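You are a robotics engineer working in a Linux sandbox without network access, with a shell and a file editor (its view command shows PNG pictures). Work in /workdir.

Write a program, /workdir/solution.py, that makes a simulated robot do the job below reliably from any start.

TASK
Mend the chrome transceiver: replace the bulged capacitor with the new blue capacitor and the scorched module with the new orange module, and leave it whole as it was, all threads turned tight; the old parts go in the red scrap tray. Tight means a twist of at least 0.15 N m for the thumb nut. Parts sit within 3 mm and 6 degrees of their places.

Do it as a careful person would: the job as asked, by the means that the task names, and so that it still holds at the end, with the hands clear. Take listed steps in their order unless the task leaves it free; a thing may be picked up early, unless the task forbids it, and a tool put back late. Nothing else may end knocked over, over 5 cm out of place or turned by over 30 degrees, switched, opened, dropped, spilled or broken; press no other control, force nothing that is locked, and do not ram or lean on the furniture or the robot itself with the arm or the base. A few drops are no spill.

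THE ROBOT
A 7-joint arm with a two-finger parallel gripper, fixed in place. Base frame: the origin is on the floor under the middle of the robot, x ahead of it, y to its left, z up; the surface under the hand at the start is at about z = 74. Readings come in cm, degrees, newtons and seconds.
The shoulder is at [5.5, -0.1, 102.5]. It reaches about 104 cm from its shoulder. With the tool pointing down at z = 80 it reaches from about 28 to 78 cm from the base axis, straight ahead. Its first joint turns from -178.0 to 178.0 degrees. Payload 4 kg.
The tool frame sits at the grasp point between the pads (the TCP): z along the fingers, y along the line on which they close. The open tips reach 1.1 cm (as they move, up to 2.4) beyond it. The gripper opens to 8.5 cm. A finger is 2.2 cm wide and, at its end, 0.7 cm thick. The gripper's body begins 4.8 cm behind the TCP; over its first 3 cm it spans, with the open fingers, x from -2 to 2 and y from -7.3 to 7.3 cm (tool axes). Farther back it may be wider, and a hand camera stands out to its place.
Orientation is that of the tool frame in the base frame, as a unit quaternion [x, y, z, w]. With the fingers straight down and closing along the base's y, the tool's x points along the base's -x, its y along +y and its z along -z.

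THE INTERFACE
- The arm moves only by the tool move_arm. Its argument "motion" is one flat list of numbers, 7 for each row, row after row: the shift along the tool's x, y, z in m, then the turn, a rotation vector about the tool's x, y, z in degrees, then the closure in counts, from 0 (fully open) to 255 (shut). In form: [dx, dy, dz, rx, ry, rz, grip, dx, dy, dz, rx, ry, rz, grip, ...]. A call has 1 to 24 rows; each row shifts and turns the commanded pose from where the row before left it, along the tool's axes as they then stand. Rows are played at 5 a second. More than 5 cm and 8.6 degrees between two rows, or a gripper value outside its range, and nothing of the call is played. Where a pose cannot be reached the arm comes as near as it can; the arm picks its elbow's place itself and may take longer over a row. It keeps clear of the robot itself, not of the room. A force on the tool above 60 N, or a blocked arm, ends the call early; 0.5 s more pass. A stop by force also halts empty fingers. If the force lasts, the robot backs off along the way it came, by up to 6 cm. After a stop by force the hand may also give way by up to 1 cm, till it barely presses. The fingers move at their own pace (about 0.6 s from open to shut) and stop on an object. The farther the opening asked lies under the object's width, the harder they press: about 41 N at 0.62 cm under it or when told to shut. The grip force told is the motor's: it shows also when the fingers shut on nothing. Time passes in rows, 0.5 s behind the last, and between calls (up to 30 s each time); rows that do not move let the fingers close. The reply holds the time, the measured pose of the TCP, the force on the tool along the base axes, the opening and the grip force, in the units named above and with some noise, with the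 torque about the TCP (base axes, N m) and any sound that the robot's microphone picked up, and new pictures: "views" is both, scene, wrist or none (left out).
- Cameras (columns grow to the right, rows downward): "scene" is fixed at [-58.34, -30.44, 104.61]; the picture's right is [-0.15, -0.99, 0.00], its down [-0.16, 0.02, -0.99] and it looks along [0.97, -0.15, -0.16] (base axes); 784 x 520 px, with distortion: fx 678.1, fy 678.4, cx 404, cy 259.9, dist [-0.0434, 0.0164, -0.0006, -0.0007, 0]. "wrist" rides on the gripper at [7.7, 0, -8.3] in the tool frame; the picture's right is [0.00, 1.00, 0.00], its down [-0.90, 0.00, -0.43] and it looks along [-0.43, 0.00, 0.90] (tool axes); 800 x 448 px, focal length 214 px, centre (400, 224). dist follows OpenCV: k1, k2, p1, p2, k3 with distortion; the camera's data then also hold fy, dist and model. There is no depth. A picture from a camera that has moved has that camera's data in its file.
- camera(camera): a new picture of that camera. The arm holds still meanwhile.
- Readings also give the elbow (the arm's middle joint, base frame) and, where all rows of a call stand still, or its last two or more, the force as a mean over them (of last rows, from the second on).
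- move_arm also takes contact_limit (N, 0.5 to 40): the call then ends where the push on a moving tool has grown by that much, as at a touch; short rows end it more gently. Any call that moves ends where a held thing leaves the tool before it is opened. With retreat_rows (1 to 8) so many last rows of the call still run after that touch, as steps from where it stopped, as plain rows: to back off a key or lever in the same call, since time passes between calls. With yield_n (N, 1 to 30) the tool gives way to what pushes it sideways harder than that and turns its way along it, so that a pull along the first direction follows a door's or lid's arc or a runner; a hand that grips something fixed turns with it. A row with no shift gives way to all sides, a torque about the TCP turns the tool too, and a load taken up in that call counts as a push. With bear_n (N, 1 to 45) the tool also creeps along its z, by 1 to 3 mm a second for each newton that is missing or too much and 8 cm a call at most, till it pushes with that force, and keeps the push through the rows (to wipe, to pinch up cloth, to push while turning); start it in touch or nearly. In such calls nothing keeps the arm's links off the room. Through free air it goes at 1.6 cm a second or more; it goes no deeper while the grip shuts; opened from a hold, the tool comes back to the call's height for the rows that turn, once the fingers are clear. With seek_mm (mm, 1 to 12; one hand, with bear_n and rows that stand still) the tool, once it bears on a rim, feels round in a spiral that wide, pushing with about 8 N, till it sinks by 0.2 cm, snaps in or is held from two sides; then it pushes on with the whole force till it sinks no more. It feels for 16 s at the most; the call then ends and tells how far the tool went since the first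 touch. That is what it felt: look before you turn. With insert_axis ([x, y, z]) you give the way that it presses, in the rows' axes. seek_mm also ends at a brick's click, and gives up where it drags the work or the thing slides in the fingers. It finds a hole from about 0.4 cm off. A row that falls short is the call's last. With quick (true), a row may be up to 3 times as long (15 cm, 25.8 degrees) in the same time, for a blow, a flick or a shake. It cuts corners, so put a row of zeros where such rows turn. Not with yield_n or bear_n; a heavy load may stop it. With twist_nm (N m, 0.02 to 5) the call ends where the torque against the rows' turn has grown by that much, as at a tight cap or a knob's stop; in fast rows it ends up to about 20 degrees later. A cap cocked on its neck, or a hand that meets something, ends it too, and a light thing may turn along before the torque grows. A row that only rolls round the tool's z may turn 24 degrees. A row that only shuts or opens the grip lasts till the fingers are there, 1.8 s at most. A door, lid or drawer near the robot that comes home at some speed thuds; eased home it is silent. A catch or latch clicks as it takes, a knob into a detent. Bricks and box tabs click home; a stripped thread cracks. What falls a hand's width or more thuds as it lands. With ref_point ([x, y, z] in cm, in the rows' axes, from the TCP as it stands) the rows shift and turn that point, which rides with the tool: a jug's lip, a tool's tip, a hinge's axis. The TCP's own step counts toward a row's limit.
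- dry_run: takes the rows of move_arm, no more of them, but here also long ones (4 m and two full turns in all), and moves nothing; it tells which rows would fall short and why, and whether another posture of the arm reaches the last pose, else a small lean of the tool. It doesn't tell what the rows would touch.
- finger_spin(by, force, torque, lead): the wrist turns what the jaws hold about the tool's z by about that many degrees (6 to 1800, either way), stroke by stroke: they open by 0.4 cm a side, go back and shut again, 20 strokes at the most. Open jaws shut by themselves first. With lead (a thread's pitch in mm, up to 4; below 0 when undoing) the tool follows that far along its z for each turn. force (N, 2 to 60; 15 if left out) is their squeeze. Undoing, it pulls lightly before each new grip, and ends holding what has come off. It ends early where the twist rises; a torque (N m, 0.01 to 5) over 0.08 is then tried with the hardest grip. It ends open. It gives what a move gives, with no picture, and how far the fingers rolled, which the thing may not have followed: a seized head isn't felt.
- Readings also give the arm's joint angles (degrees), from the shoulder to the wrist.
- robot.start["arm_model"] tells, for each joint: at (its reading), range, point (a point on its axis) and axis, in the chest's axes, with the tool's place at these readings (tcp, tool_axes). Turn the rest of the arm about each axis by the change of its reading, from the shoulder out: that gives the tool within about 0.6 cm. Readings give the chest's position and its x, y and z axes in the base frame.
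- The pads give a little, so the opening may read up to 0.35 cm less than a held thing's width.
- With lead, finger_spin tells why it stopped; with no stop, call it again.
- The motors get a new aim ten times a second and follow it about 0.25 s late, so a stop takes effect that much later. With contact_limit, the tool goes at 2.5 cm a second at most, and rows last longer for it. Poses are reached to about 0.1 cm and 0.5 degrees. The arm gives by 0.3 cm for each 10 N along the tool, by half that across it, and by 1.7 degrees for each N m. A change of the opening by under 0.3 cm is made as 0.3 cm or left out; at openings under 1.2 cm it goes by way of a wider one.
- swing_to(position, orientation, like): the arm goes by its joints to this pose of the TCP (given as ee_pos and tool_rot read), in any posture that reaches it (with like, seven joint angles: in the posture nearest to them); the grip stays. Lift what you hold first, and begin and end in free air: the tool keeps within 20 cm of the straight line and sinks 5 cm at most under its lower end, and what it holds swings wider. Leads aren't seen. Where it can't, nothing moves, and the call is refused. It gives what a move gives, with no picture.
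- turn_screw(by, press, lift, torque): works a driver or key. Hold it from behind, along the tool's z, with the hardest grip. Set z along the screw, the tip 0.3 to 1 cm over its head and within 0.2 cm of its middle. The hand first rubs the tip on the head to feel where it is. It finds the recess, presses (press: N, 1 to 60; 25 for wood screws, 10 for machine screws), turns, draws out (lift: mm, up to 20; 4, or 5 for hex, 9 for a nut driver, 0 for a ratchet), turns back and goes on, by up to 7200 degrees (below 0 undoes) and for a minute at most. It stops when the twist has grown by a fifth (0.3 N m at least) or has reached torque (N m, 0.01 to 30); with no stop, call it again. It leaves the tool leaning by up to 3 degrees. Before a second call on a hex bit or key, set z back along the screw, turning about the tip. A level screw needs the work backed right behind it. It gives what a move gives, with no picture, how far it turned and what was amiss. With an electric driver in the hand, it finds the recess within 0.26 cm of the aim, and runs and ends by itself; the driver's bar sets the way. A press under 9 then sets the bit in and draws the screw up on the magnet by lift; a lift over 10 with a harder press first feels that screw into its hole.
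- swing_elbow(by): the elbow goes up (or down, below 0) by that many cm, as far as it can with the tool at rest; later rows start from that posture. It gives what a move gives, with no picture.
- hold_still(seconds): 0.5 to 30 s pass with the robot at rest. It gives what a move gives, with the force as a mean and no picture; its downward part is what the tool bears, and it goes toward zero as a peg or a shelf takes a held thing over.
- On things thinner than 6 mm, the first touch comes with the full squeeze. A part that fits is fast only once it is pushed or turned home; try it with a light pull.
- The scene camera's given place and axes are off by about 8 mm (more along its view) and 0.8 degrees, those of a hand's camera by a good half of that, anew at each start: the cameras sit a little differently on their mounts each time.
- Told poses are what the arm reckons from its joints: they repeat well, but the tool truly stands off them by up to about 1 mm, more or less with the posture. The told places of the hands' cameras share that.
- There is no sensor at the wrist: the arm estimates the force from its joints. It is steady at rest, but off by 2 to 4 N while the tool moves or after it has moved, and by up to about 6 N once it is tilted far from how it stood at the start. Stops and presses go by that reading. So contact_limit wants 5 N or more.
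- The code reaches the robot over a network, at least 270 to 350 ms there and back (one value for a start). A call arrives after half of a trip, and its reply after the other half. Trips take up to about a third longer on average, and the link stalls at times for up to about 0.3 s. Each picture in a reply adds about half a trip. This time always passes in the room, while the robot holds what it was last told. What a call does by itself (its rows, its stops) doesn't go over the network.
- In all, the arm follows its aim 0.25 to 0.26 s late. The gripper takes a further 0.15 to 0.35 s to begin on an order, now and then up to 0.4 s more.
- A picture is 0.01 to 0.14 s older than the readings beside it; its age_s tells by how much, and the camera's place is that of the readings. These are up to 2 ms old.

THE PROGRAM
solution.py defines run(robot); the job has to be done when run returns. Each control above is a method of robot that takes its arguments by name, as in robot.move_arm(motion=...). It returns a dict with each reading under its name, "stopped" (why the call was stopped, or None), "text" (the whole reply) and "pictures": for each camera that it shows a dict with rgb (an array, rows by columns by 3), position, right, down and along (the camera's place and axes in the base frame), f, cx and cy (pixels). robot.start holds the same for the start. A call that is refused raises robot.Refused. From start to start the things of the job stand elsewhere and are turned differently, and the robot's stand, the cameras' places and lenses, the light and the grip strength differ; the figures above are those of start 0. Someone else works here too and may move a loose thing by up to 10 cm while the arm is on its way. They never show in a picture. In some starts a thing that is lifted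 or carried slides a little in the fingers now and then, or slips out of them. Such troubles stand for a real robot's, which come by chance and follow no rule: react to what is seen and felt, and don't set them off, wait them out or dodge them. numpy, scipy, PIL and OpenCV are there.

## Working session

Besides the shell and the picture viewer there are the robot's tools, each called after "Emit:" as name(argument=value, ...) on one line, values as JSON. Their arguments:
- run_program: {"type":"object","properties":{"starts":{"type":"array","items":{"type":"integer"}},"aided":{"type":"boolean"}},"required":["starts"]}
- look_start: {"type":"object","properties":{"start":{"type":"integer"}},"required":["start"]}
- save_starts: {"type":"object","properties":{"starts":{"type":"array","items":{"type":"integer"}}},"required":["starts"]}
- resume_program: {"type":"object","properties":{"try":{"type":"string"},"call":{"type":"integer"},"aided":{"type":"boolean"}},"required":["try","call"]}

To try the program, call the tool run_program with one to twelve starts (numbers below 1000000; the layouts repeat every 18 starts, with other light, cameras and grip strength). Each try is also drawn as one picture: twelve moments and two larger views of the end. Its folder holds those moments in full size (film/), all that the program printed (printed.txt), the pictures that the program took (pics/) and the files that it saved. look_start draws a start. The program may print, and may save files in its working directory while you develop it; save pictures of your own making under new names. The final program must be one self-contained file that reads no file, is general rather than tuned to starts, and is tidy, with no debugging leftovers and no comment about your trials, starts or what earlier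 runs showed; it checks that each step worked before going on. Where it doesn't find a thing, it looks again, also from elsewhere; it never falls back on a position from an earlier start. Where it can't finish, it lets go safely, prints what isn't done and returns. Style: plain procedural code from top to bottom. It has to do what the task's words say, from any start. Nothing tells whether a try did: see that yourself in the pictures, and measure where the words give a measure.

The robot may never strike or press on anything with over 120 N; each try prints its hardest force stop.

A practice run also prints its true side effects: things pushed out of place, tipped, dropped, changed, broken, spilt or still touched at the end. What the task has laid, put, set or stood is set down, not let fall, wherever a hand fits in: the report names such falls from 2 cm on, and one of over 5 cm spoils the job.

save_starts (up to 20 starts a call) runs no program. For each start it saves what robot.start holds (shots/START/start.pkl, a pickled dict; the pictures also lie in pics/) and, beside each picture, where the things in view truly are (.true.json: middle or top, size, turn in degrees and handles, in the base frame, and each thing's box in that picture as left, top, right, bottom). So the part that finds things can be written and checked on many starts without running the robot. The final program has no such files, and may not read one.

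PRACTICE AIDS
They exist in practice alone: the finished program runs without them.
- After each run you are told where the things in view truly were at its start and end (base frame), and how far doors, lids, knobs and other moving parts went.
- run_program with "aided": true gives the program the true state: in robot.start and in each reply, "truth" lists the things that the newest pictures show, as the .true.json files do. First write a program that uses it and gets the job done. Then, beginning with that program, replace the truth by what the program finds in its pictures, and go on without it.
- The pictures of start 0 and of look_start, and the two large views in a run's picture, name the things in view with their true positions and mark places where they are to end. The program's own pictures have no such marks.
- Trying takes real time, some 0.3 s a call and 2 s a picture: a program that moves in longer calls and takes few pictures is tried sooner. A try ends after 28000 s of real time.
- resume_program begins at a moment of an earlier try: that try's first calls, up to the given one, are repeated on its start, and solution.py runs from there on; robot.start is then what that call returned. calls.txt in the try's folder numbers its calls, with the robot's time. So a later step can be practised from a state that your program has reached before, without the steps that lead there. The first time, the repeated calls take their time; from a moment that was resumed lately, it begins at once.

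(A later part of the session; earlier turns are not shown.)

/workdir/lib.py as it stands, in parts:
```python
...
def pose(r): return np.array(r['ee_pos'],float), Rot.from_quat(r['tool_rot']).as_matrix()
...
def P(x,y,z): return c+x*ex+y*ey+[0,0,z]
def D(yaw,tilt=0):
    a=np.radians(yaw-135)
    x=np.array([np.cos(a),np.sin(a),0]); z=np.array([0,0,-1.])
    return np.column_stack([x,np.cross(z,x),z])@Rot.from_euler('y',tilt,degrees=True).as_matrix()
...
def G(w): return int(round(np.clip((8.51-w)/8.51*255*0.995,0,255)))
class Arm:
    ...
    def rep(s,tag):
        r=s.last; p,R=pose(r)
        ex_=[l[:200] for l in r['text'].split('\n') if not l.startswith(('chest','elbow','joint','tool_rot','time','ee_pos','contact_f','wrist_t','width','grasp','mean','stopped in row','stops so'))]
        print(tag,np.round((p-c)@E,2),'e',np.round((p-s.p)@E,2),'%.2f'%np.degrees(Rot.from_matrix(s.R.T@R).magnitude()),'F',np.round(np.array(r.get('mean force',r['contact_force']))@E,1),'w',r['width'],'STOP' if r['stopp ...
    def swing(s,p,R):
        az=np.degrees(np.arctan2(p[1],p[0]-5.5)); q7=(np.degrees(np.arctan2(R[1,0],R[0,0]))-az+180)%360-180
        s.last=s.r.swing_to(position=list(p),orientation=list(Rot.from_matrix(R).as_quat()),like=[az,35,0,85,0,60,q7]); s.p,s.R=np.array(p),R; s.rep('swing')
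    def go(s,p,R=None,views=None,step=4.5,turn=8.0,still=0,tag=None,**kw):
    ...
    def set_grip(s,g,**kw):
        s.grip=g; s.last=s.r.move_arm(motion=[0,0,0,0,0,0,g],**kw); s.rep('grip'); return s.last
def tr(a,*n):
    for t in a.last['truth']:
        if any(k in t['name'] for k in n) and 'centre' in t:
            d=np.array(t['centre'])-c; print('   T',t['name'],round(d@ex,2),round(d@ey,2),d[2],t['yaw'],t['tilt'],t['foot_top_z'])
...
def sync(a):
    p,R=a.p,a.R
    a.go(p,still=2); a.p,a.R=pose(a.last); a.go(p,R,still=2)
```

Emit:
resume_program(try="011_start0", call=182, aided=true)

```text
start 0: the program ran to its end; ended at 960 s after 117 calls; force stops 0; side effects: none; picture: runs/012_start0/film.png
truly, at the start (base frame, cm): chrome cover middle [35.9, -43.0, 81.0], turned -135.0 degrees; blue capacitor middle [13.0, -44.6, 74.9], turned 133.0 degrees; orange module middle [26.3, -52.7, 75.2], turned 77.0 degrees; thumb nut middle [42.1, -36.8, 81.4], turned -135.0 degrees; thumb nut middle [29.7, -49.2, 81.4], turned -135.0 degrees; red scrap tray top [18.7, -59.4, 74.4], turned 58.0 degrees; red scrap tray middle [18.7, -59.4, 75.1], turned 58.0 degrees; transceiver chassis middle [35.5, -42.5, 77.7], turned -135.0 degrees; short bubble sheet middle [6.9, -68.4, 74.2], its own corners [[3.4, -55.0, 74.2], [-6.5, -64.9, 74.2], [10.4, -81.9, 74.2], [20.3, -72.0, 74.2]], 100% lying open
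truly, at the end (base frame, cm): chrome cover middle [36.1, -43.1, 81.0], turned -135.0 degrees; screening can middle [59.4, -13.3, 75.5], turned -135.0 degrees; thumb nut middle [44.5, -28.8, 75.2], turned -135.0 degrees; thumb nut middle [40.9, -25.3, 75.2], turned -135.0 degrees; bulged capacitor middle [21.3, -56.4, 75.3], turned 148.0 degrees; scorched module middle [17.8, -61.1, 75.6], turned -122.0 degrees; red scrap tray top [18.7, -59.4, 74.4], turned 58.0 degrees; transceiver chassis middle [35.5, -42.6, 77.7], turned -135.0 degrees; transceiver leaflet middle [56.5, -59.1, 87.3], turned -152.0 degrees; red scrap tray middle [18.7, -59.4, 75.1], turned 58.0 degrees; short bubble sheet middle [6.9, -68.4, 74.2], its own corners [[3.4, -55.0, 74.2], [-6.5, -64.9, 74.2], [10.4, -81.9, 74.2], [20.3, -72.0, 74.2]], 100% lying open
F [-1.4 -0.1  1.8] w 5.39 
   T loudspeaker -4.17 1.3 78.6 -135.0 0 [77.8, 79.5]
   T transceiver chassis -0.07 -0.54 77.7 -135.0 0 [74.0, 81.4]
go [-4.23  1.32 91.54] e [-0.13  0.02 -0.46] 0.12 F [-1.7  0.1  1.4] w 5.39 
go [-26.83   8.03  79.05] e [ 0.04  0.01 -0.05] 0.45 F [-0.6  0.3  0.1] w 4.07 
grip [-26.83   8.01  79.09] e [ 0.04 -0.01 -0.01] 0.31 F [-0.2 -0.   0.6] w 1.41 
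go [ 0.06  0.24 88.86] e [ 0.13  0.14 -0.14] 0.21 F [-0.5 -1.1 -0.9] w 1.41 
go [ 0.01  0.25 88.86] e [ 0.08  0.15 -0.14] 0.21 F [-1.4 -0.9  0. ] w 1.41 
   T chrome cover -0.14 0.1 86.1 -135.0 0 [83.8, 88.4]
touch 0.00 0.00 0 [-0.04  0.14 83.88] e [0.03 0.04 0.  ] 0.34 F [-0.7 -1.1  6.6] w 1.41 STOP
   T chrome cover -0.07 0.17 81.0 -135.0 0 [78.8, 83.2]
touch 0.15 0.00 0 [ 0.07  0.16 83.91] e [-0.01  0.06  0.  ] 0.37 F [-0.6  0.1  0.8] w 1.41 STOP
   T chrome cover -0.0 0.24 81.0 -135.0 0 [78.8, 83.2]
touch 0.25 0.00 0 [ 0.08  0.16 83.91] e [-0.1   0.06  0.  ] 0.34 F [-1.4 -1.3 -0.8] w 1.41 STOP
   T chrome cover -0.0 0.24 81.0 -135.0 0 [78.8, 83.2]
touch 0.35 0.00 0 [ 0.16  0.15 85.16] e [-0.12  0.05  0.  ] 0.40 F [-1.2 -1.2 -0.3] w 1.41 STOP
   T chrome cover 0.07 0.17 82.3 -135.0 0 [80.1, 84.5]
touch 0.00 0.15 0 [-0.15  0.33 85.28] e [-0.08  0.08  0.  ] 0.34 F [ 1.2  0.8 -1.1] w 1.41 STOP
   T chrome cover -0.21 0.31 82.4 -135.0 0 [80.2, 84.6]
touch 0.00 0.25 0 [-0.17  0.41 85.31] e [-0.1   0.06  0.  ] 0.36 F [-0.7  0.1 -1. ] w 1.41 STOP
   T chrome cover -0.21 0.45 82.4 -135.0 0 [80.2, 84.6]
touch 0.00 0.00 1 [-0.15  0.12 84.73] e [-0.08  0.02  0.  ] 0.59 F [-2.  -0.7 -1.3] w 1.41 STOP
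   T chrome cover -0.14 0.1 81.9 -134.0 3 [79.1, 84.6]
go [-0.11  0.25 86.65] e [-0.04  0.15  0.12] 0.47 F [-1.4  1.1 -0.8] w 1.41 
touch 0.00 0.00 2 [-0.16  0.23 85.11] e [-0.09  0.13  0.  ] 0.92 F [-0.5  0.4 -0.8] w 1.41 STOP
   T chrome cover -0.21 0.17 82.2 -133.0 2 [79.6, 84.8]
go [-0.05  0.16 83.87] e [0.02 0.06 0.37] 0.98 F [ 0.7 -2.3  3.7] w 1.41 
press [-0.06  0.17 83.87] e [0.01 0.07 0.37] 0.83 F [ 1.8 -3.5  7.3] w 1.41 
   T chrome cover -0.14 0.24 81.0 -135.0 0 [78.8, 83.2]
   T transceiver chassis -0.07 -0.54 77.7 -135.0 0 [74.0, 81.4]
grip [-0.06  0.16 83.89] e [ 0.   -0.01  0.02] 0.83 F [ 0.2  0.3 -1.1] w 4.0 
go [-0.06 -0.04 91.42] e [-0.06 -0.04 -0.58] 0.57 F [-0.3 -0.3  1. ] w 4.0 
   T chrome cover -0.14 0.24 81.0 -135.0 0 [78.8, 83.2]
   T transceiver chassis -0.07 -0.54 77.7 -135.0 0 [74.0, 81.4]
go [-0.06 -0.04 91.4 ] e [-0.06 -0.04 -0.6 ] 0.47 F [-0.2  0.5 -0.3] w 4.0
```

```bash
cd /workdir; head -68 runs/012_start0/printed.txt | cut -c1-150
```

```text
go [-31.95  -8.13  89.54] e [ 0.16 -0.17  0.04] 0.47 F [-1.1  0.   1.4] w 5.17 
go [-31.97  -8.17  77.84] e [ 0.13 -0.21  0.04] 0.38 F [-0.8 -0.1  0.7] w 5.17 
grip [-31.98  -8.14  77.89] e [ 0.12 -0.18  0.09] 0.38 F [-0.8  0.1  0.7] w 0.0 
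go [-31.98  -8.13  88.6 ] e [ 0.13 -0.17  0.1 ] 0.33 F [-0.1  1.3  0.8] w 0.0 
   T orange module 3.89 1.3 76.2 46.0 1 [75.0, 77.4]
   T screening can -37.69 -4.36 75.5 -135.0 0 [74.0, 77.0]
touch 0.00 0.00 0 [ 3.9   1.29 79.72] e [-0.03 -0.01  0.  ] 0.24 F [-1.6 -1.5  0.3] w 0.0 STOP
   T screening can -37.69 -4.36 75.5 -135.0 0 [74.0, 77.0]
touch 0.12 0.00 0 [ 4.04  1.29 79.73] e [-0.01 -0.01  0.  ] 0.24 F [ 0.8 -1.3  3.5] w 0.0 STOP
   T screening can -37.69 -4.36 75.5 -135.0 0 [74.0, 77.0]
touch 0.22 0.00 0 [ 4.12  1.29 79.73] e [-0.03 -0.01  0.  ] 0.24 F [-1.6 -0.1  2. ] w 0.0 STOP
   T screening can -37.69 -4.36 75.5 -135.0 0 [74.0, 77.0]
touch 0.00 0.12 0 [ 3.91  1.39 79.71] e [-0.02 -0.03  0.  ] 0.24 F [-0.2 -0.1  3.4] w 0.0 STOP
   T screening can -37.69 -4.36 75.5 -135.0 0 [74.0, 77.0]
touch 0.00 0.22 0 [ 3.91  1.49 79.7 ] e [-0.02 -0.03  0.  ] 0.24 F [ 0.6 -1.5  1.3] w 0.0 STOP
   T screening can -37.69 -4.36 75.5 -135.0 0 [74.0, 77.0]
touch 0.00 0.00 3 [ 3.95  1.29 79.72] e [ 0.02 -0.01  0.  ] 0.19 F [-0.3 -0.8  2. ] w 0.0 STOP
   T screening can -37.69 -4.36 75.5 -135.0 0 [74.0, 77.0]
touch 0.00 0.00 6 [ 3.92  1.34 79.73] e [-0.01  0.04  0.  ] 0.42 F [ 0.4 -0.2  2.1] w 0.0 STOP
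   T screening can -37.69 -4.36 75.5 -135.0 0 [74.0, 77.0]
go [ 4.18  1.52 79.7 ] e [-0.02 -0.03  0.  ] 0.16 F [-2.5 -0.4  3.6] w 0.0 STOP
seek [ 4.15  1.85 79.71] e [-0.05  0.3   0.01] 0.35 F [ 0.5 -3.2  8.6] w 0.0  the tool went since the first touch: [0.25, -0.18, 0.02]
   T screening can -37.69 -4.36 75.5 -135.0 0 [74.0, 77.0]
   T transceiver chassis -0.07 -0.54 77.7 -135.0 0 [74.0, 81.4]
press [ 4.14  1.87 79.7 ] e [-0.01  0.02 -0.01] 0.46 F [ 1.1 -4.6 14. ] w 0.0 
   T screening can -37.69 -4.36 75.5 -135.0 0 [74.0, 77.0]
   T transceiver chassis -0.07 -0.54 77.7 -135.0 0 [74.0, 81.4]
grip [ 4.12  1.91 79.65] e [-0.03  0.04 -0.05] 0.46 F [-0.5 -0.6 -0.3] w 5.17 
go [ 3.77  1.24 88.18] e [-0.23  0.01 -0.82] 0.27 F [-0.4 -0.3  2.9] w 5.17 
   T screening can -37.69 -4.36 75.5 -135.0 0 [74.0, 77.0]
   T transceiver chassis -0.07 -0.54 77.7 -135.0 0 [74.0, 81.4]
go [ 3.78  1.23 88.15] e [-0.22  0.   -0.85] 0.27 F [-0.3 -0.5  2.4] w 5.17 
go [-23.99  -8.    76.69] e [ 0.12  0.04 -0.01] 0.03 F [-1.6  1.   1.4] w 5.48 
grip [-24.01  -7.98  76.74] e [0.11 0.05 0.04] 0.12 F [-1.3  1.   1.2] w 4.4 
   T loudspeaker -4.24 1.37 86.1 -135.0 1 [85.2, 86.9]
   T blue capacitor -4.1 1.23 76.2 -38.0 0 [75.0, 77.4]
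touch 0.00 0.00 0 [-4.07  1.27 80.54] e [ 0.03 -0.03  0.  ] 0.29 F [ 0.4 -0.5  1.8] w 4.4 STOP
   T loudspeaker -4.17 1.3 78.7 -135.0 1 [77.8, 79.5]
touch 0.15 0.00 0 [-3.91  1.24 80.53] e [ 0.04 -0.06  0.  ] 0.29 F [ 0.4 -0.2  0.9] w 4.4 STOP
   T loudspeaker -4.03 1.3 78.7 -135.0 1 [77.8, 79.5]
touch 0.25 0.00 0 [-3.89  1.26 80.53] e [-0.04 -0.04  0.  ] 0.08 F [-1.1  0.  -0.5] w 4.4 STOP
   T loudspeaker -4.03 1.3 78.7 -135.0 0 [77.8, 79.5]
touch 0.35 0.00 0 [-3.92  1.27 80.52] e [-0.17 -0.03  0.  ] 0.08 F [-1.8  0.8  2.1] w 4.4 STOP
   T loudspeaker -4.03 1.3 78.7 -135.0 0 [77.8, 79.5]
touch 0.00 0.15 0 [-4.13  1.48 81.64] e [-0.03  0.03  0.  ] 0.12 F [-1.6 -0.9  0.6] w 4.4 STOP
   T loudspeaker -4.24 1.51 79.7 -135.0 0 [78.9, 80.6]
touch 0.00 0.25 0 [-4.19  1.57 81.64] e [-0.09  0.02  0.  ] 0.12 F [-1.3 -0.4  1.6] w 4.4 STOP
   T loudspeaker -4.24 1.65 79.7 -135.0 0 [78.9, 80.6]
touch 0.00 0.00 2 [-4.14  1.37 81.6 ] e [-0.04  0.07  0.  ] 0.27 F [0.1 0.5 2.7] w 4.4 STOP
   T loudspeaker -4.24 1.37 79.7 -133.0 0 [78.9, 80.6]
touch 0.00 0.00 4 [-4.14  1.32 81.57] e [-0.04  0.02  0.  ] 0.67 F [-1.1  0.1  2.1] w 4.4 STOP
   T loudspeaker -4.24 1.37 79.7 -131.0 1 [78.8, 80.6]
go [-4.06  1.27 80.52] e [ 0.04 -0.03  0.  ] 0.03 F [ 1.2 -1.2  2.4] w 4.4 STOP
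press [-4.07  1.28 80.52] e [ 0.03 -0.02  0.  ] 0.12 F [ 2.3 -3.6  8.4] w 4.4 
   T loudspeaker -4.17 1.3 78.7 -135.0 0 [77.8, 79.5]
   T transceiver chassis -0.07 -0.54 77.7 -135.0 0 [74.0, 81.4]
grip [-4.07  1.27 80.51] e [-0.01 -0.01 -0.01] 0.03 F [ 0.4 -1.3  2. ] w 5.39 
go [-4.23  1.33 91.57] e [-0.13  0.03 -0.43] 0.12 F [-1.4 -0.1  1.8] w 5.39 
   T loudspeaker -4.17 1.3 78.6 -135.0 0 [77.8, 79.5]
   T transceiver chassis -0.07 -0.54 77.7 -135.0 0 [74.0, 81.4]
go [-4.23  1.32 91.54] e [-0.13  0.02 -0.46] 0.12 F [-1.7  0.1  1.4] w 5.39 
go [-26.83   8.03  79.05] e [ 0.04  0.01 -0.05] 0.45 F [-0.6  0.3  0.1] w 4.07 
grip [-26.83   8.01  79.09] e [ 0.04 -0.01 -0.01] 0.31 F [-0.2 -0.   0.6] w 1.41 
go [ 0.06  0.24 88.86] e [ 0.13  0.14 -0.14] 0.21 F [-0.5 -1.1 -0.9] w 1.41 
go [ 0.01  0.25 88.86] e [ 0.08  0.15 -0.14] 0.21 F [-1.4 -0.9  0. ] w 1.41 
   T chrome cover -0.14 0.1 86.1 -135.0 0 [83.8, 88.4]
touch 0.00 0.00 0 [-0.04  0.14 83.88] e [0.03 0.04 0.  ] 0.34 F [-0.7 -1.1  6.6] w 1.41 STOP
   T chrome cover -0.07 0.17 81.0 -135.0 0 [78.8, 83.2]
```

```bash
cd /workdir; tail -1 runs/012_start0/calls.txt; cat > solution.py <<'EOF'
exec(open('/workdir/lib.py').read())
import time
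def run(robot):
    a=Arm(robot,G(3.8)); up=np.array([0,0,1.])
    for sx,park in ((1,(-16.12,-8.95)),(-1,(-16.19,-3.93))):
        a.grip=G(3.8)
        m=P(*park,75.2); a.go(m+14*up,D(90),views='wrist'); sync(a)
        a.go(m+[0,0,2.2],contact_limit=6); a.set_grip(255,views='wrist')
        a.go(m+13*up); s=P(-0.1+8.8*sx,0.15,0); a.go(s+86*up,views='wrist'); sync(a); tr(a,'nut')
        if sx==1:
          for dx,dy in ((0,0),(0.15,0),(0.25,0),(0.35,0),(0,0.15),(0,0.25),(0,-0.25)):
            a.go(s+dx*ex+dy*ey+85.4*up)
            a.go(s+dx*ex+dy*ey+83*up,contact_limit=7,step=0.2,tag='touch %.2f %.2f'%(dx,dy)); tr(a,'nut')
            a.go(a.p+1*up)
        a.go(s+85.4*up); a.go(s+83*up,contact_limit=7,step=0.2,views='wrist'); tr(a,'nut')
        for k in range(6):
            t=time.time()
            a.last=robot.finger_spin(by=720 if k else 180,force=20,torque=0.25,lead=1.0); a.p,a.R=pose(a.last); a.rep('spin'); print(a.last['time_s'],a.last['wrist_torque'],time.time()-t)
            a.grip=G(3.8); a.go(a.p,views='wrist'); tr(a,'nut','chassis')
            if a.last['stopped']: pass
            if k>=3: break
        a.go(a.p+8*up)
EOF
```

```text
299 959.8 s move_arm
```

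Emit:
resume_program(try="012_start0", call=299, aided=true)

```text
start 0: the program ran to its end; ended at 1418 s after 61 calls; force stops 0; side effects: none; picture: runs/013_start0/film.png
truly, at the start (base frame, cm): chrome cover middle [35.9, -43.0, 81.0], turned -135.0 degrees; blue capacitor middle [13.0, -44.6, 74.9], turned 133.0 degrees; orange module middle [26.3, -52.7, 75.2], turned 77.0 degrees; thumb nut middle [42.1, -36.8, 81.4], turned -135.0 degrees; thumb nut middle [29.7, -49.2, 81.4], turned -135.0 degrees; red scrap tray top [18.7, -59.4, 74.4], turned 58.0 degrees; red scrap tray middle [18.7, -59.4, 75.1], turned 58.0 degrees; transceiver chassis middle [35.5, -42.5, 77.7], turned -135.0 degrees; short bubble sheet middle [6.9, -68.4, 74.2], its own corners [[3.4, -55.0, 74.2], [-6.5, -64.9, 74.2], [10.4, -81.9, 74.2], [20.3, -72.0, 74.2]], 100% lying open
truly, at the end (base frame, cm): chrome cover middle [36.0, -42.9, 81.0], turned -136.0 degrees; screening can middle [59.4, -13.3, 75.5], turned -135.0 degrees; thumb nut middle [42.1, -36.7, 81.5], turned 163.0 degrees; thumb nut middle [29.5, -49.0, 81.6], turned -169.0 degrees; bulged capacitor middle [21.3, -56.4, 75.3], turned 148.0 degrees; scorched module middle [17.8, -61.1, 75.6], turned -122.0 degrees; red scrap tray top [18.7, -59.4, 74.4], turned 58.0 degrees; transceiver chassis middle [35.4, -42.4, 77.7], turned -136.0 degrees; transceiver leaflet middle [56.5, -59.1, 87.3], turned -152.0 degrees; red scrap tray middle [18.7, -59.4, 75.1], turned 58.0 degrees
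0.6, 83.1]
   T transceiver chassis -0.14 -0.75 77.7 -136.0 0 [74.0, 81.4]
spin [ 8.84 -0.24 84.88] e [0. 0. 0.] 0.00 F [-0.6  0.7  1.4] w 4.07  fingers rolled: 720.0 strokes: 5
1148.7 [-0.01, 0.32, -0.11] 47.26589560508728
   T thumb nut -16.19 -3.93 75.2 -135.0 0 [74.0, 76.5]
   T thumb nut 8.7 -0.25 81.6 49.0 0 [80.4, 82.9]
   T transceiver chassis -0.14 -0.75 77.7 -136.0 0 [74.0, 81.4]
spin [ 8.94 -0.13 85.18] e [0. 0. 0.] 0.00 F [-1.6  0.5  1.6] w 0.0 STOP fingers rolled: 220.0 strokes: 2 stopped: the grip shut on nothing
1182.3 [-0.14, 0.24, 0.02] 26.298255920410156
   T thumb nut -16.19 -3.93 75.2 -135.0 0 [74.0, 76.5]
   T thumb nut 8.7 -0.25 81.6 -170.0 0 [80.3, 82.8]
   T transceiver chassis -0.14 -0.75 77.7 -136.0 0 [74.0, 81.4]
go [-16.21  -3.95  77.39] e [-0.02 -0.02 -0.01] 0.41 F [-2.5  0.   0.6] w 3.87 
grip [-16.21  -3.92  77.43] e [-0.02  0.01  0.03] 0.26 F [-2.5 -0.4  0.4] w 2.73 
   T thumb nut -8.98 0.17 83.8 -135.0 1 [82.6, 85.1]
   T thumb nut 8.7 -0.25 81.6 -170.0 0 [80.3, 82.8]
go [-8.91  0.18 84.73] e [-0.01  0.03  0.  ] 0.26 F [-0.9 -0.2  0.6] w 2.73 STOP
   T thumb nut -8.98 0.17 82.5 -135.0 1 [81.3, 83.8]
   T thumb nut 8.7 -0.25 81.6 -170.0 0 [80.3, 82.8]
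spin [-8.8   0.15 84.77] e [0. 0. 0.] 0.00 F [-1.5  0.  -0.4] w 4.07  fingers rolled: 180.0 strokes: 2
1218.8 [-0.14, 0.3, 0.1] 10.149283409118652
   T thumb nut -8.84 0.03 82.0 46.0 0 [80.8, 83.3]
   T thumb nut 8.7 -0.25 81.6 -169.0 0 [80.3, 82.8]
   T transceiver chassis -0.14 -0.75 77.7 -136.0 0 [74.0, 81.4]
spin [-8.8   0.16 84.74] e [0. 0. 0.] 0.00 F [-0.7  0.7 -0.8] w 4.07  fingers rolled: 720.0 strokes: 5
1279.5 [-0.04, 0.17, -0.15] 48.85856318473816
   T thumb nut -8.91 -0.04 81.8 45.0 0 [80.6, 83.1]
   T thumb nut 8.7 -0.25 81.6 -169.0 0 [80.3, 82.8]
   T transceiver chassis -0.14 -0.75 77.7 -136.0 0 [74.0, 81.4]
spin [-8.79  0.09 84.74] e [0. 0. 0.] 0.00 F [-1.   0.3  2.6] w 4.07  fingers rolled: 720.0 strokes: 5
1342.0 [0.04, 0.17, -0.04] 53.0811243057251
   T thumb nut -8.91 -0.04 81.6 46.0 0 [80.4, 82.9]
   T thumb nut 8.7 -0.25 81.6 -169.0 0 [80.3, 82.8]
   T transceiver chassis -0.14 -0.75 77.7 -136.0 0 [74.0, 81.4]
spin [-8.75  0.03 85.08] e [0. 0. 0.] 0.00 F [0.6 0.8 2.4] w 0.0 STOP fingers rolled: 593.0 strokes: 5 stopped: the grip shut on nothing
1414.4 [0.21, 0.12, -0.09] 59.50445246696472
   T thumb nut -8.91 -0.04 81.5 163.0 0 [80.2, 82.7]
   T thumb nut 8.7 -0.25 81.6 -169.0 0 [80.3, 82.8]
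   T transceiver chassis -0.14 -0.75 77.7 -136.0 0 [74.0, 81.4]
```

```bash
cd /workdir; cat runs/013_start0/printed.txt | grep -v "T thumb nut -16"| cut -c1-250
```

```text
go [-16.12  -8.99  77.42] e [-0.   -0.04  0.02] 0.29 F [-0.2  0.2  0.5] w 4.0 
grip [-16.13  -8.99  77.44] e [-0.01 -0.04  0.04] 0.26 F [-0.   0.5  0.2] w 2.73 
   T thumb nut 8.56 0.17 83.9 -134.0 0 [82.6, 85.1]
touch 0.00 0.00 [ 8.71  0.11 84.71] e [ 0.01 -0.04  0.  ] 0.12 F [-0.7 -1.   1.7] w 2.73 STOP
   T thumb nut 8.56 0.17 82.6 -134.0 0 [81.3, 83.8]
touch 0.15 0.00 [ 8.8   0.11 84.64] e [-0.05 -0.04  0.  ] 0.12 F [-0.3 -0.3  1.9] w 2.73 STOP
   T thumb nut 8.7 0.17 82.5 -134.0 0 [81.2, 83.7]
touch 0.25 0.00 [ 8.91  0.07 84.65] e [-0.04 -0.08  0.  ] 0.12 F [-0.9  0.8  0.7] w 2.73 STOP
   T thumb nut 8.84 0.17 82.5 -134.0 0 [81.3, 83.8]
touch 0.35 0.00 [ 8.94  0.06 84.68] e [-0.11 -0.09  0.  ] 0.12 F [-1.  -0.8  2.5] w 2.73 STOP
   T thumb nut 8.84 0.17 82.5 -134.0 0 [81.3, 83.8]
touch 0.00 0.15 [ 8.69  0.28 84.78] e [-0.01 -0.02  0.  ] 0.12 F [ 0.7 -0.3  3.1] w 2.73 STOP
   T thumb nut 8.56 0.31 82.6 -134.0 0 [81.4, 83.9]
touch 0.00 0.25 [ 8.66  0.4  84.8 ] e [-0.04  0.    0.  ] 0.12 F [-0.4  0.1  2.9] w 2.73 STOP
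   T thumb nut 8.56 0.45 82.6 -134.0 0 [81.4, 83.9]
touch 0.00 -0.25 [ 8.81 -0.03 84.21] e [0.11 0.07 0.  ] 0.41 F [0.6 1.8 1.9] w 2.73 STOP
   T thumb nut 8.7 0.03 82.0 -135.0 0 [80.8, 83.3]
go [ 8.61  0.13 84.79] e [-0.09 -0.02  0.  ] 0.12 F [-2.2 -0.5  1.9] w 2.73 STOP
   T thumb nut 8.56 0.17 82.6 -135.0 0 [81.4, 83.9]
spin [ 8.64 -0.07 84.79] e [0. 0. 0.] 0.00 F [-0.2  0.6  2.1] w 4.07  fingers rolled: 180.0 strokes: 2
1026.8 [0.24, 0.1, -0.05] 8.515200853347778
   T thumb nut 8.7 -0.25 82.0 48.0 0 [80.8, 83.3]
   T transceiver chassis -0.14 -0.75 77.7 -136.0 0 [74.0, 81.4]
spin [ 8.82 -0.21 84.84] e [0. 0. 0.] 0.00 F [-1.1 -0.1  1.5] w 4.07  fingers rolled: 720.0 strokes: 5
1087.3 [-0.19, 0.17, 0.13] 45.299253702163696
   T thumb nut 8.7 -0.25 81.8 48.0 0 [80.6, 83.1]
   T transceiver chassis -0.14 -0.75 77.7 -136.0 0 [74.0, 81.4]
spin [ 8.84 -0.24 84.88] e [0. 0. 0.] 0.00 F [-0.6  0.7  1.4] w 4.07  fingers rolled: 720.0 strokes: 5
1148.7 [-0.01, 0.32, -0.11] 47.26589560508728
   T thumb nut 8.7 -0.25 81.6 49.0 0 [80.4, 82.9]
   T transceiver chassis -0.14 -0.75 77.7 -136.0 0 [74.0, 81.4]
spin [ 8.94 -0.13 85.18] e [0. 0. 0.] 0.00 F [-1.6  0.5  1.6] w 0.0 STOP fingers rolled: 220.0 strokes: 2 stopped: the grip shut on nothing
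1182.3 [-0.14, 0.24, 0.02] 26.298255920410156
   T thumb nut 8.7 -0.25 81.6 -170.0 0 [80.3, 82.8]
   T transceiver chassis -0.14 -0.75 77.7 -136.0 0 [74.0, 81.4]
go [-16.21  -3.95  77.39] e [-0.02 -0.02 -0.01] 0.41 F [-2.5  0.   0.6] w 3.87 
grip [-16.21  -3.92  77.43] e [-0.02  0.01  0.03] 0.26 F [-2.5 -0.4  0.4] w 2.73 
   T thumb nut -8.98 0.17 83.8 -135.0 1 [82.6, 85.1]
   T thumb nut 8.7 -0.25 81.6 -170.0 0 [80.3, 82.8]
go [-8.91  0.18 84.73] e [-0.01  0.03  0.  ] 0.26 F [-0.9 -0.2  0.6] w 2.73 STOP
   T thumb nut -8.98 0.17 82.5 -135.0 1 [81.3, 83.8]
   T thumb nut 8.7 -0.25 81.6 -170.0 0 [80.3, 82.8]
spin [-8.8   0.15 84.77] e [0. 0. 0.] 0.00 F [-1.5  0.  -0.4] w 4.07  fingers rolled: 180.0 strokes: 2
1218.8 [-0.14, 0.3, 0.1] 10.149283409118652
   T thumb nut -8.84 0.03 82.0 46.0 0 [80.8, 83.3]
   T thumb nut 8.7 -0.25 81.6 -169.0 0 [80.3, 82.8]
   T transceiver chassis -0.14 -0.75 77.7 -136.0 0 [74.0, 81.4]
spin [-8.8   0.16 84.74] e [0. 0. 0.] 0.00 F [-0.7  0.7 -0.8] w 4.07  fingers rolled: 720.0 strokes: 5
1279.5 [-0.04, 0.17, -0.15] 48.85856318473816
   T thumb nut -8.91 -0.04 81.8 45.0 0 [80.6, 83.1]
   T thumb nut 8.7 -0.25 81.6 -169.0 0 [80.3, 82.8]
   T transceiver chassis -0.14 -0.75 77.7 -136.0 0 [74.0, 81.4]
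spin [-8.79  0.09 84.74] e [0. 0. 0.] 0.00 F [-1.   0.3  2.6] w 4.07  fingers rolled: 720.0 strokes: 5
1342.0 [0.04, 0.17, -0.04] 53.0811243057251
   T thumb nut -8.91 -0.04 81.6 46.0 0 [80.4, 82.9]
   T thumb nut 8.7 -0.25 81.6 -169.0 0 [80.3, 82.8]
   T transceiver chassis -0.14 -0.75 77.7 -136.0 0 [74.0, 81.4]
spin [-8.75  0.03 85.08] e [0. 0. 0.] 0.00 F [0.6 0.8 2.4] w 0.0 STOP fingers rolled: 593.0 strokes: 5 stopped: the grip shut on nothing
1414.4 [0.21, 0.12, -0.09] 59.50445246696472
   T thumb nut -8.91 -0.04 81.5 163.0 0 [80.2, 82.7]
   T thumb nut 8.7 -0.25 81.6 -169.0 0 [80.3, 82.8]
   T transceiver chassis -0.14 -0.75 77.7 -136.0 0 [74.0, 81.4]
```

```bash
cd /workdir; cat >> lib.py <<'EOF'
def setframe(robot):
    global c,ex,ey,E,Y0
    t=[t for t in robot.start['truth'] if t['name']=='chrome cover'][0]; Y0=t['yaw']; y=np.radians(Y0)
    c=np.array(t['centre'][:2]+[0.]); ex=np.array([np.cos(y),np.sin(y),0]); ey=np.array([-np.sin(y),np.cos(y),0]); E=np.column_stack([ex,ey,[0,0,1]])
Y0=-135
EOF
sed -i 's/a=np.radians(yaw-135)/a=np.radians(yaw+Y0)/' lib.py
cat > solution.py <<'EOF'
exec(open('/workdir/lib.py').read())
import time
def run(robot):
    setframe(robot); t0=time.time()
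    a=Arm(robot,0); up=np.array([0,0,1.])
    a.swing(P(0,-12,100),D(90)); a.go(a.p,views='wrist')
    a.go(P(18,-12,96),D(90),views='wrist')
    a.go(P(-22,-14,96),D(90),views='wrist')
    a.go(P(0,-6,90),D(90),views='wrist')
    a.go(P(4,-1,90),D(180),views='wrist')
    a.go(P(-4,-1,90),D(0),views='wrist')
    a.grip=G(3.8)
    a.go(P(8.8,0,88),D(90),views='wrist')
    print(a.last['time_s'],time.time()-t0)
    a.go(P(8.8,0,83.5),contact_limit=8)
    def roll(deg,grip,lead=0,**kw):
        n=int(np.ceil(abs(deg)/23.9)); rows=[[0,0,0,0,0,0,grip]]*(grip!=a.grip)+[[0,0,0,0,0,deg/n,grip]]*n; a.grip=grip
        a.last=robot.move_arm(motion=[float(v) for r in rows for v in r],**kw); a.R=a.R@Rot.from_euler('z',deg,degrees=True).as_matrix()
        a.rep('roll'); print('    ',a.last['time_s'],a.last['joint angles'],a.last['wrist_torque'],round(time.time()-t0))
    q7=a.last['joint angles'][6]
    roll(10,a.grip); s=np.sign(a.last['joint angles'][6]-q7); print('sign',s)
    q7=a.last['joint angles'][6]
    roll(150-s*q7,a.grip)
    for k in range(8):
        roll(-300,255); tr(a,'nut','chassis')
        if k<7:
            a.set_grip(G(3.6)); a.go(a.p+0.083*up)
            roll(300,G(3.6))
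    a.go(a.p+2*up,contact_limit=8,views='wrist'); tr(a,'nut')
    a.go(a.p-2.5*up,contact_limit=7); tr(a,'nut')
    for k in range(6):
        roll(300,255,twist_nm=0.15); tr(a,'nut','chassis')
        a.set_grip(G(3.6)); a.go(a.p-0.083*up)
        roll(-300,G(3.6))
    for k in range(2):
        a.last=robot.finger_spin(by=600 if k==0 else 90,force=20,torque=0.25,lead=1.0); a.p,a.R=pose(a.last); a.rep('spin'); print(a.last['text'])
        a.go(a.p,views='wrist'); tr(a,'nut','chassis')
    print(time.time()-t0)
EOF
```

```text
(no output)
```

Emit:
run_program(starts=[6,10,14], aided=true)

```text
start 6: the program ran to its end; ended at 257 s after 71 calls; force stops 0; side effects: none; picture: runs/014_start6/film.png
truly, at the start (base frame, cm): chrome cover middle [43.0, -43.0, 81.0], turned -135.0 degrees; blue capacitor middle [21.0, -51.6, 75.4], turned 123.0 degrees; orange module middle [25.1, -44.1, 75.2], turned -66.0 degrees; thumb nut middle [49.2, -36.8, 81.4], turned -135.0 degrees; thumb nut middle [36.8, -49.2, 81.4], turned -135.0 degrees; red scrap tray top [31.3, -59.1, 74.4], turned -136.0 degrees; red scrap tray middle [31.3, -59.1, 75.1], turned -136.0 degrees; short bubble sheet middle [14.0, -68.4, 74.2], its own corners [[10.5, -55.0, 74.2], [0.6, -64.9, 74.2], [17.5, -81.9, 74.2], [27.4, -72.0, 74.2]], 100% lying open; transceiver chassis middle [42.5, -42.5, 77.7], turned -135.0 degrees
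truly, at the end (base frame, cm): chrome cover middle [42.9, -43.0, 81.0], turned -136.0 degrees; blue capacitor middle [21.0, -51.6, 75.4], turned 123.0 degrees; orange module middle [25.1, -44.1, 75.2], turned -66.0 degrees; thumb nut middle [49.2, -36.8, 81.4], turned -135.0 degrees; thumb nut middle [36.6, -49.1, 81.6], turned 167.0 degrees; red scrap tray top [31.3, -59.1, 74.4], turned -136.0 degrees; transceiver chassis middle [42.4, -42.5, 77.7], turned -136.0 degrees; red scrap tray middle [31.3, -59.1, 75.1], turned -136.0 degrees; short bubble sheet middle [14.0, -68.4, 74.2], its own corners [[10.5, -55.0, 74.2], [0.6, -64.9, 74.2], [17.5, -81.9, 74.2], [27.4, -72.0, 74.2]], 100% lying open; transceiver leaflet middle [67.4, -60.3, 87.3], turned -127.0 degrees
e [ 0.03 -0.33 -0.28] 66.80 F [-0.1  1.3 -1. ] w 3.6 
go [ 8.84 -0.34 83.93] e [ 0.04 -0.34 -0.22] 66.80 F [-0.8  0.6 -0.6] w 3.6 
roll [ 8.87 -0.37 83.93] e [ 0.07 -0.37 -0.22] 66.87 F [ 1.6  0.3 -1. ] w 3.6 
     198.6 [-87.6, 83.3, -100.0, 73.1, 86.7, 101.2, 175.7] [0.23, -0.03, -0.16] 146
roll [ 8.8  -0.25 83.91] e [-0.   -0.25 -0.24] 92.63 F [0.6 1.1 0.6] w 2.64 STOP
     202.4 [-77.5, 53.9, -40.5, 73.0, 35.5, 65.3, 96.9] [0.0, 0.17, -0.06] 150
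   T thumb nut -8.77 0.0 81.4 -135.0 0 [80.2, 82.7]
   T thumb nut 8.84 -0.21 81.8 137.0 0 [80.5, 83.0]
   T transceiver chassis 0.07 -0.78 77.7 -136.0 0 [74.0, 81.4]
grip [ 8.8  -0.25 83.92] e [-0.   -0.25 -0.23] 92.63 F [0.1 1.1 0.6] w 3.6 
go [ 8.8  -0.25 83.8 ] e [-0.   -0.25 -0.26] 92.63 F [-0.2  1.9  0.7] w 3.6 
roll [ 8.76 -0.4  83.74] e [-0.04 -0.4  -0.32] 66.76 F [ 0.   1.6 -0.5] w 3.6  out of reach, approached as far as the arm can: row 5 (row 5: joint 7 at its end (1 is at the shoulder); short by 0.2 cm and 16.0 degrees)
     208.5 [-87.0, 85.0, -102.6, 73.1, 89.1, 103.4, 175.4] [0.19, 0.21, 0.04] 154
spin [ 8.87 -0.23 83.73] e [0. 0. 0.] 0.00 F [1.2 1.4 0.8] w 4.08  fingers rolled: 600.0 strokes: 4
time_s: 245.5
ee_pos: [36.57, -49.11, 83.73]
tool_rot: [0.777, -0.63, 0.0, 0.004]
contact_force: [-0.2, -1.8, 1.2]
mean force: [0.12, -1.8, 0.8]
wrist_torque: [0.24, 0.13, -0.08]
width: 4.08
grasp_force: 0.1
joint angles: [-53.0, 47.3, 9.5, 74.3, -7.6, 58.9, -14.7]
elbow: [24.21, -25.09, 130.92]
chest position: [-0.01, 0.01, 102.47]
chest axes: [[1.0, 0.0, 0.0], [0.0, 1.0, 0.0], [0.0, 0.0, 1.0]]
fingers rolled: 600.0
strokes: 4
   T thumb nut -8.77 0.0 81.4 -135.0 0 [80.2, 82.7]
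   T thumb nut 8.84 -0.21 81.6 -103.0 0 [80.3, 82.8]
   T transceiver chassis 0.07 -0.78 77.7 -136.0 0 [74.0, 81.4]
spin [ 8.85 -0.18 83.72] e [0. 0. 0.] 0.00 F [-0.2  1.5 -0.4] w 4.08  fingers rolled: 90.0 strokes: 2
time_s: 255.1
ee_pos: [36.62, -49.13, 83.72]
tool_rot: [-0.102, 0.995, -0.001, -0.005]
contact_force: [1.3, -0.8, -0.4]
mean force: [1.17, -0.92, -0.43]
wrist_torque: [0.1, 0.38, -0.05]
width: 4.08
grasp_force: 0.1
joint angles: [-40.5, 50.5, 34.2, 74.6, -28.3, 63.4, -90.8]
elbow: [30.4, -21.67, 129.0]
chest position: [-0.01, 0.01, 102.47]
chest axes: [[1.0, 0.0, 0.0], [0.0, 1.0, 0.0], [0.0, 0.0, 1.0]]
fingers rolled: 90.0
strokes: 2
   T thumb nut -8.77 0.0 81.4 -135.0 0 [80.2, 82.7]
   T thumb nut 8.84 -0.21 81.6 167.0 0 [80.3, 82.8]
   T transceiver chassis 0.07 -0.78 77.7 -136.0 0 [74.0, 81.4]
195.22465085983276

start 10: the program ran to its end; ended at 273 s after 71 calls; force stops 0; side effects: none; picture: runs/014_start10/film.png
truly, at the start (base frame, cm): chrome cover middle [46.5, -39.5, 81.0], turned -135.0 degrees; blue capacitor middle [15.5, -47.0, 74.9], turned 148.0 degrees; orange module middle [31.8, -48.4, 75.2], turned 90.0 degrees; thumb nut middle [52.7, -33.2, 81.4], turned -135.0 degrees; thumb nut middle [40.3, -45.7, 81.4], turned -135.0 degrees; red scrap tray top [34.5, -57.8, 74.4], turned -135.0 degrees; transceiver chassis middle [46.1, -39.0, 77.7], turned -135.0 degrees; red scrap tray middle [34.5, -57.8, 75.1], turned -135.0 degrees; short bubble sheet middle [17.5, -64.9, 74.2], its own corners [[14.0, -51.5, 74.2], [4.1, -61.4, 74.2], [21.1, -78.4, 74.2], [31.0, -68.5, 74.2]], 100% lying open; transceiver leaflet middle [70.5, -55.1, 87.3], turned -133.0 degrees
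truly, at the end (base frame, cm): chrome cover middle [46.5, -39.5, 81.0], turned -135.0 degrees; blue capacitor middle [15.5, -47.0, 74.9], turned 148.0 degrees; orange module middle [31.8, -48.4, 75.2], turned 90.0 degrees; thumb nut middle [52.7, -33.3, 81.4], turned -135.0 degrees; thumb nut middle [40.3, -45.7, 81.5], turned 27.0 degrees; red scrap tray top [34.5, -57.8, 74.4], turned -135.0 degrees; transceiver chassis middle [46.0, -39.0, 77.7], turned -135.0 degrees; red scrap tray middle [34.5, -57.8, 75.1], turned -135.0 degrees; transceiver leaflet middle [70.5, -55.1, 87.3], turned -133.0 degrees; short bubble sheet middle [17.5, -64.9, 74.2], its own corners [[14.0, -51.5, 74.2], [4.1, -61.4, 74.2], [21.1, -78.4, 74.2], [31.0, -68.5, 74.2]], 100% lying open
 nut 8.77 -0.0 81.8 -65.0 0 [80.5, 83.0]
   T transceiver chassis -0.0 -0.71 77.7 -135.0 0 [74.0, 81.4]
grip [ 9.11 -0.12 84.17] e [ 0.31 -0.12 -0.04] 67.43 F [-1.6 -0.3 -0.8] w 3.67 
go [ 9.12 -0.1  84.07] e [ 0.32 -0.1  -0.06] 67.48 F [-0.5 -0.5 -0.7] w 3.67 
roll [ 9.17 -0.12 84.09] e [ 0.37 -0.12 -0.04] 67.56 F [-1.6  1.  -1.6] w 3.67 
     208.3 [-83.0, 84.8, -102.9, 73.7, 88.0, 103.7, 175.7] [-0.03, 0.37, -0.03] 153
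roll [ 8.98 -0.04 84.06] e [ 0.18 -0.04 -0.07] 67.44 F [-3.1  0.4  0.7] w 2.73 
     215.9 [-24.4, 58.8, 63.0, 77.0, -52.6, 75.1, -44.4] [-0.21, -0.2, -0.06] 161
   T thumb nut -8.77 0.0 81.4 -135.0 0 [80.2, 82.7]
   T thumb nut 8.77 -0.0 81.7 -4.0 0 [80.4, 83.0]
   T transceiver chassis -0.0 -0.71 77.7 -135.0 0 [74.0, 81.4]
grip [ 9.11 -0.16 84.13] e [ 0.31 -0.16  0.  ] 67.59 F [-1.6 -0.  -0.6] w 3.67 
go [ 9.05 -0.14 83.97] e [ 0.25 -0.14 -0.07] 67.59 F [ 0.4 -1.  -0.8] w 3.67 
roll [ 9.11 -0.13 84.04] e [ 0.31 -0.13 -0.  ] 67.56 F [-0.6 -0.4 -0.4] w 3.67 
     223.5 [-82.9, 84.9, -103.0, 73.8, 88.3, 103.9, 175.4] [-0.09, 0.09, -0.05] 166
spin [ 8.92 -0.06 83.91] e [0. 0. 0.] 0.00 F [-1.1 -1.1 -0.6] w 4.03  fingers rolled: 600.0 strokes: 4
time_s: 260.8
ee_pos: [40.15, -45.77, 83.91]
tool_rot: [0.804, -0.595, -0.001, 0.0]
contact_force: [0.1, 1.6, -0.6]
mean force: [0.02, 1.53, -0.65]
wrist_torque: [-0.32, 0.15, -0.01]
width: 4.03
grasp_force: 0.1
joint angles: [-48.5, 46.4, 9.2, 75.7, -7.8, 58.5, -14.0]
elbow: [25.79, -23.29, 131.42]
chest position: [-0.01, 0.0, 102.49]
chest axes: [[1.0, 0.0, 0.0], [0.0, 1.0, 0.0], [0.0, 0.0, 1.0]]
fingers rolled: 600.0
strokes: 4
   T thumb nut -8.77 0.0 81.4 -135.0 0 [80.2, 82.7]
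   T thumb nut 8.77 -0.0 81.5 117.0 0 [80.3, 82.8]
   T transceiver chassis -0.0 -0.71 77.7 -135.0 0 [74.0, 81.4]
spin [ 8.92 -0.08 83.91] e [0. 0. 0.] 0.00 F [-0.4 -0.6  0.1] w 4.03  fingers rolled: 90.0 strokes: 2
time_s: 270.6
ee_pos: [40.13, -45.75, 83.91]
tool_rot: [-0.148, 0.989, 0.002, 0.0]
contact_force: [-0.2, 0.6, 0.1]
mean force: [-0.15, 0.68, 0.07]
wrist_torque: [-0.14, 0.01, -0.14]
width: 4.03
grasp_force: 0.2
joint angles: [-35.8, 49.5, 34.2, 76.3, -28.8, 63.0, -89.3]
elbow: [31.79, -19.41, 129.51]
chest position: [-0.01, 0.0, 102.49]
chest axes: [[1.0, 0.0, 0.0], [0.0, 1.0, 0.0], [0.0, 0.0, 1.0]]
fingers rolled: 90.0
strokes: 2
   T thumb nut -8.77 0.0 81.4 -135.0 0 [80.2, 82.7]
   T thumb nut 8.77 -0.0 81.5 27.0 0 [80.3, 82.8]
   T transceiver chassis -0.0 -0.71 77.7 -135.0 0 [74.0, 81.4]
208.66652083396912

start 14: the program ran to its end; ended at 292 s after 71 calls; force stops 0; side effects: none; picture: runs/014_start14/film.png
truly, at the start (base frame, cm): chrome cover middle [43.0, 50.1, 81.0], turned -45.0 degrees; blue capacitor middle [50.7, 19.5, 74.9], turned 76.0 degrees; orange module middle [46.9, 24.7, 75.2], turned -142.0 degrees; thumb nut middle [36.8, 56.3, 81.4], turned -45.0 degrees; thumb nut middle [49.2, 43.8, 81.4], turned -45.0 degrees; red scrap tray top [58.1, 36.1, 74.4], turned -64.0 degrees; transceiver chassis middle [42.5, 49.6, 77.7], turned -45.0 degrees
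truly, at the end (base frame, cm): chrome cover middle [43.0, 50.1, 81.0], turned -45.0 degrees; blue capacitor middle [50.7, 19.5, 74.9], turned 76.0 degrees; orange module middle [46.9, 24.7, 75.2], turned -142.0 degrees; thumb nut middle [36.8, 56.3, 81.4], turned -45.0 degrees; thumb nut middle [49.2, 43.8, 81.4], turned 163.0 degrees; red scrap tray top [58.1, 36.1, 74.4], turned -64.0 degrees; transceiver chassis middle [42.5, 49.6, 77.7], turned -45.0 degrees; red scrap tray middle [58.1, 36.1, 75.1], turned -64.0 degrees; transceiver leaflet middle [68.0, 64.6, 87.3], turned -47.0 degrees; short bubble sheet middle [68.4, 21.1, 74.2], its own corners [[55.0, 17.5, 74.2], [64.9, 7.6, 74.2], [81.9, 24.6, 74.2], [72.0, 34.5, 74.2]], 100% lying open
17 -0.06] 63.22 F [0.6 1.1 0.5] w 3.65 
roll [ 8.98 -0.14 83.66] e [ 0.18 -0.14  0.  ] 63.36 F [-0.6 -0.2  0. ] w 3.65 
     217.8 [19.8, 83.2, -98.6, 62.7, 87.8, 100.4, 175.4] [0.05, 0.08, 0.2] 161
roll [ 8.97 -0.03 83.57] e [ 0.17 -0.03 -0.09] 62.97 F [-0.5  2.9  2. ] w 2.69 
     223.8 [66.7, 58.9, 50.6, 65.6, -43.9, 73.3, -61.2] [0.12, 0.13, 0.21] 168
   T thumb nut -8.77 -0.0 81.4 -45.0 0 [80.2, 82.7]
   T thumb nut 8.84 -0.07 81.6 9.0 0 [80.3, 82.8]
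   T transceiver chassis -0.0 -0.71 77.7 -45.0 0 [74.0, 81.4]
grip [ 8.88 -0.16 83.64] e [ 0.08 -0.16 -0.02] 63.47 F [-0.1  1.1  0.8] w 3.65 
go [ 8.89 -0.18 83.49] e [ 0.09 -0.18 -0.08] 63.47 F [0.3 0.4 2.3] w 3.65 
roll [ 8.93 -0.15 83.57] e [ 0.13 -0.15 -0.  ] 63.61 F [ 0.9 -0.1  1.2] w 3.65 
     231.6 [19.8, 83.1, -98.3, 62.4, 87.3, 100.2, 175.8] [0.24, 0.16, 0.14] 172
spin [ 8.78 -0.02 83.45] e [0. 0. 0.] 0.00 F [-0.6 -0.6  0.6] w 4.0 STOP fingers rolled: 544.0 strokes: 5 stopped: the twist at the wrist rose to the torque asked for
time_s: 275.9
ee_pos: [49.19, 43.88, 83.45]
tool_rot: [0.493, 0.87, 0.002, 0.001]
contact_force: [-0.8, 0.0, 0.5]
mean force: [-0.84, -0.02, 0.58]
wrist_torque: [0.25, 0.01, 0.08]
width: 4.0
grasp_force: 0.1
joint angles: [24.6, 62.7, -53.1, 62.8, 47.6, 74.5, 48.8]
elbow: [40.1, 14.7, 122.29]
chest position: [-0.01, -0.0, 102.48]
chest axes: [[1.0, 0.0, 0.0], [0.0, 1.0, 0.0], [0.0, 0.0, 1.0]]
fingers rolled: 544.0
strokes: 5
stopped: the twist at the wrist rose to the torque asked for
   T thumb nut -8.77 -0.0 81.4 -45.0 0 [80.2, 82.7]
   T thumb nut 8.84 -0.07 81.4 166.0 0 [80.2, 82.7]
   T transceiver chassis -0.0 -0.71 77.7 -45.0 0 [74.0, 81.4]
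spin [ 8.72 -0.01 83.44] e [0. 0. 0.] 0.00 F [ 0.5 -0.2  0. ] w 3.92 STOP fingers rolled: 1.0 strokes: 2 stopped: the twist at the wrist rose to the torque asked for
time_s: 289.8
ee_pos: [49.16, 43.93, 83.44]
tool_rot: [0.507, 0.862, 0.001, 0.0]
contact_force: [0.3, -0.5, 0.0]
mean force: [0.26, -0.48, 0.02]
wrist_torque: [0.09, 0.1, -0.03]
width: 3.92
grasp_force: 0.0
joint angles: [24.9, 62.4, -52.0, 62.6, 46.5, 74.2, 47.6]
elbow: [39.89, 14.89, 122.39]
chest position: [-0.01, -0.0, 102.48]
chest axes: [[1.0, 0.0, 0.0], [0.0, 1.0, 0.0], [0.0, 0.0, 1.0]]
fingers rolled: 1.0
strokes: 2
stopped: the twist at the wrist rose to the torque asked for
   T thumb nut -8.77 -0.0 81.4 -45.0 0 [80.2, 82.7]
   T thumb nut 8.84 -0.07 81.4 163.0 0 [80.2, 82.7]
   T transceiver chassis -0.0 -0.71 77.7 -45.0 0 [74.0, 81.4]
225.96475100517273
```

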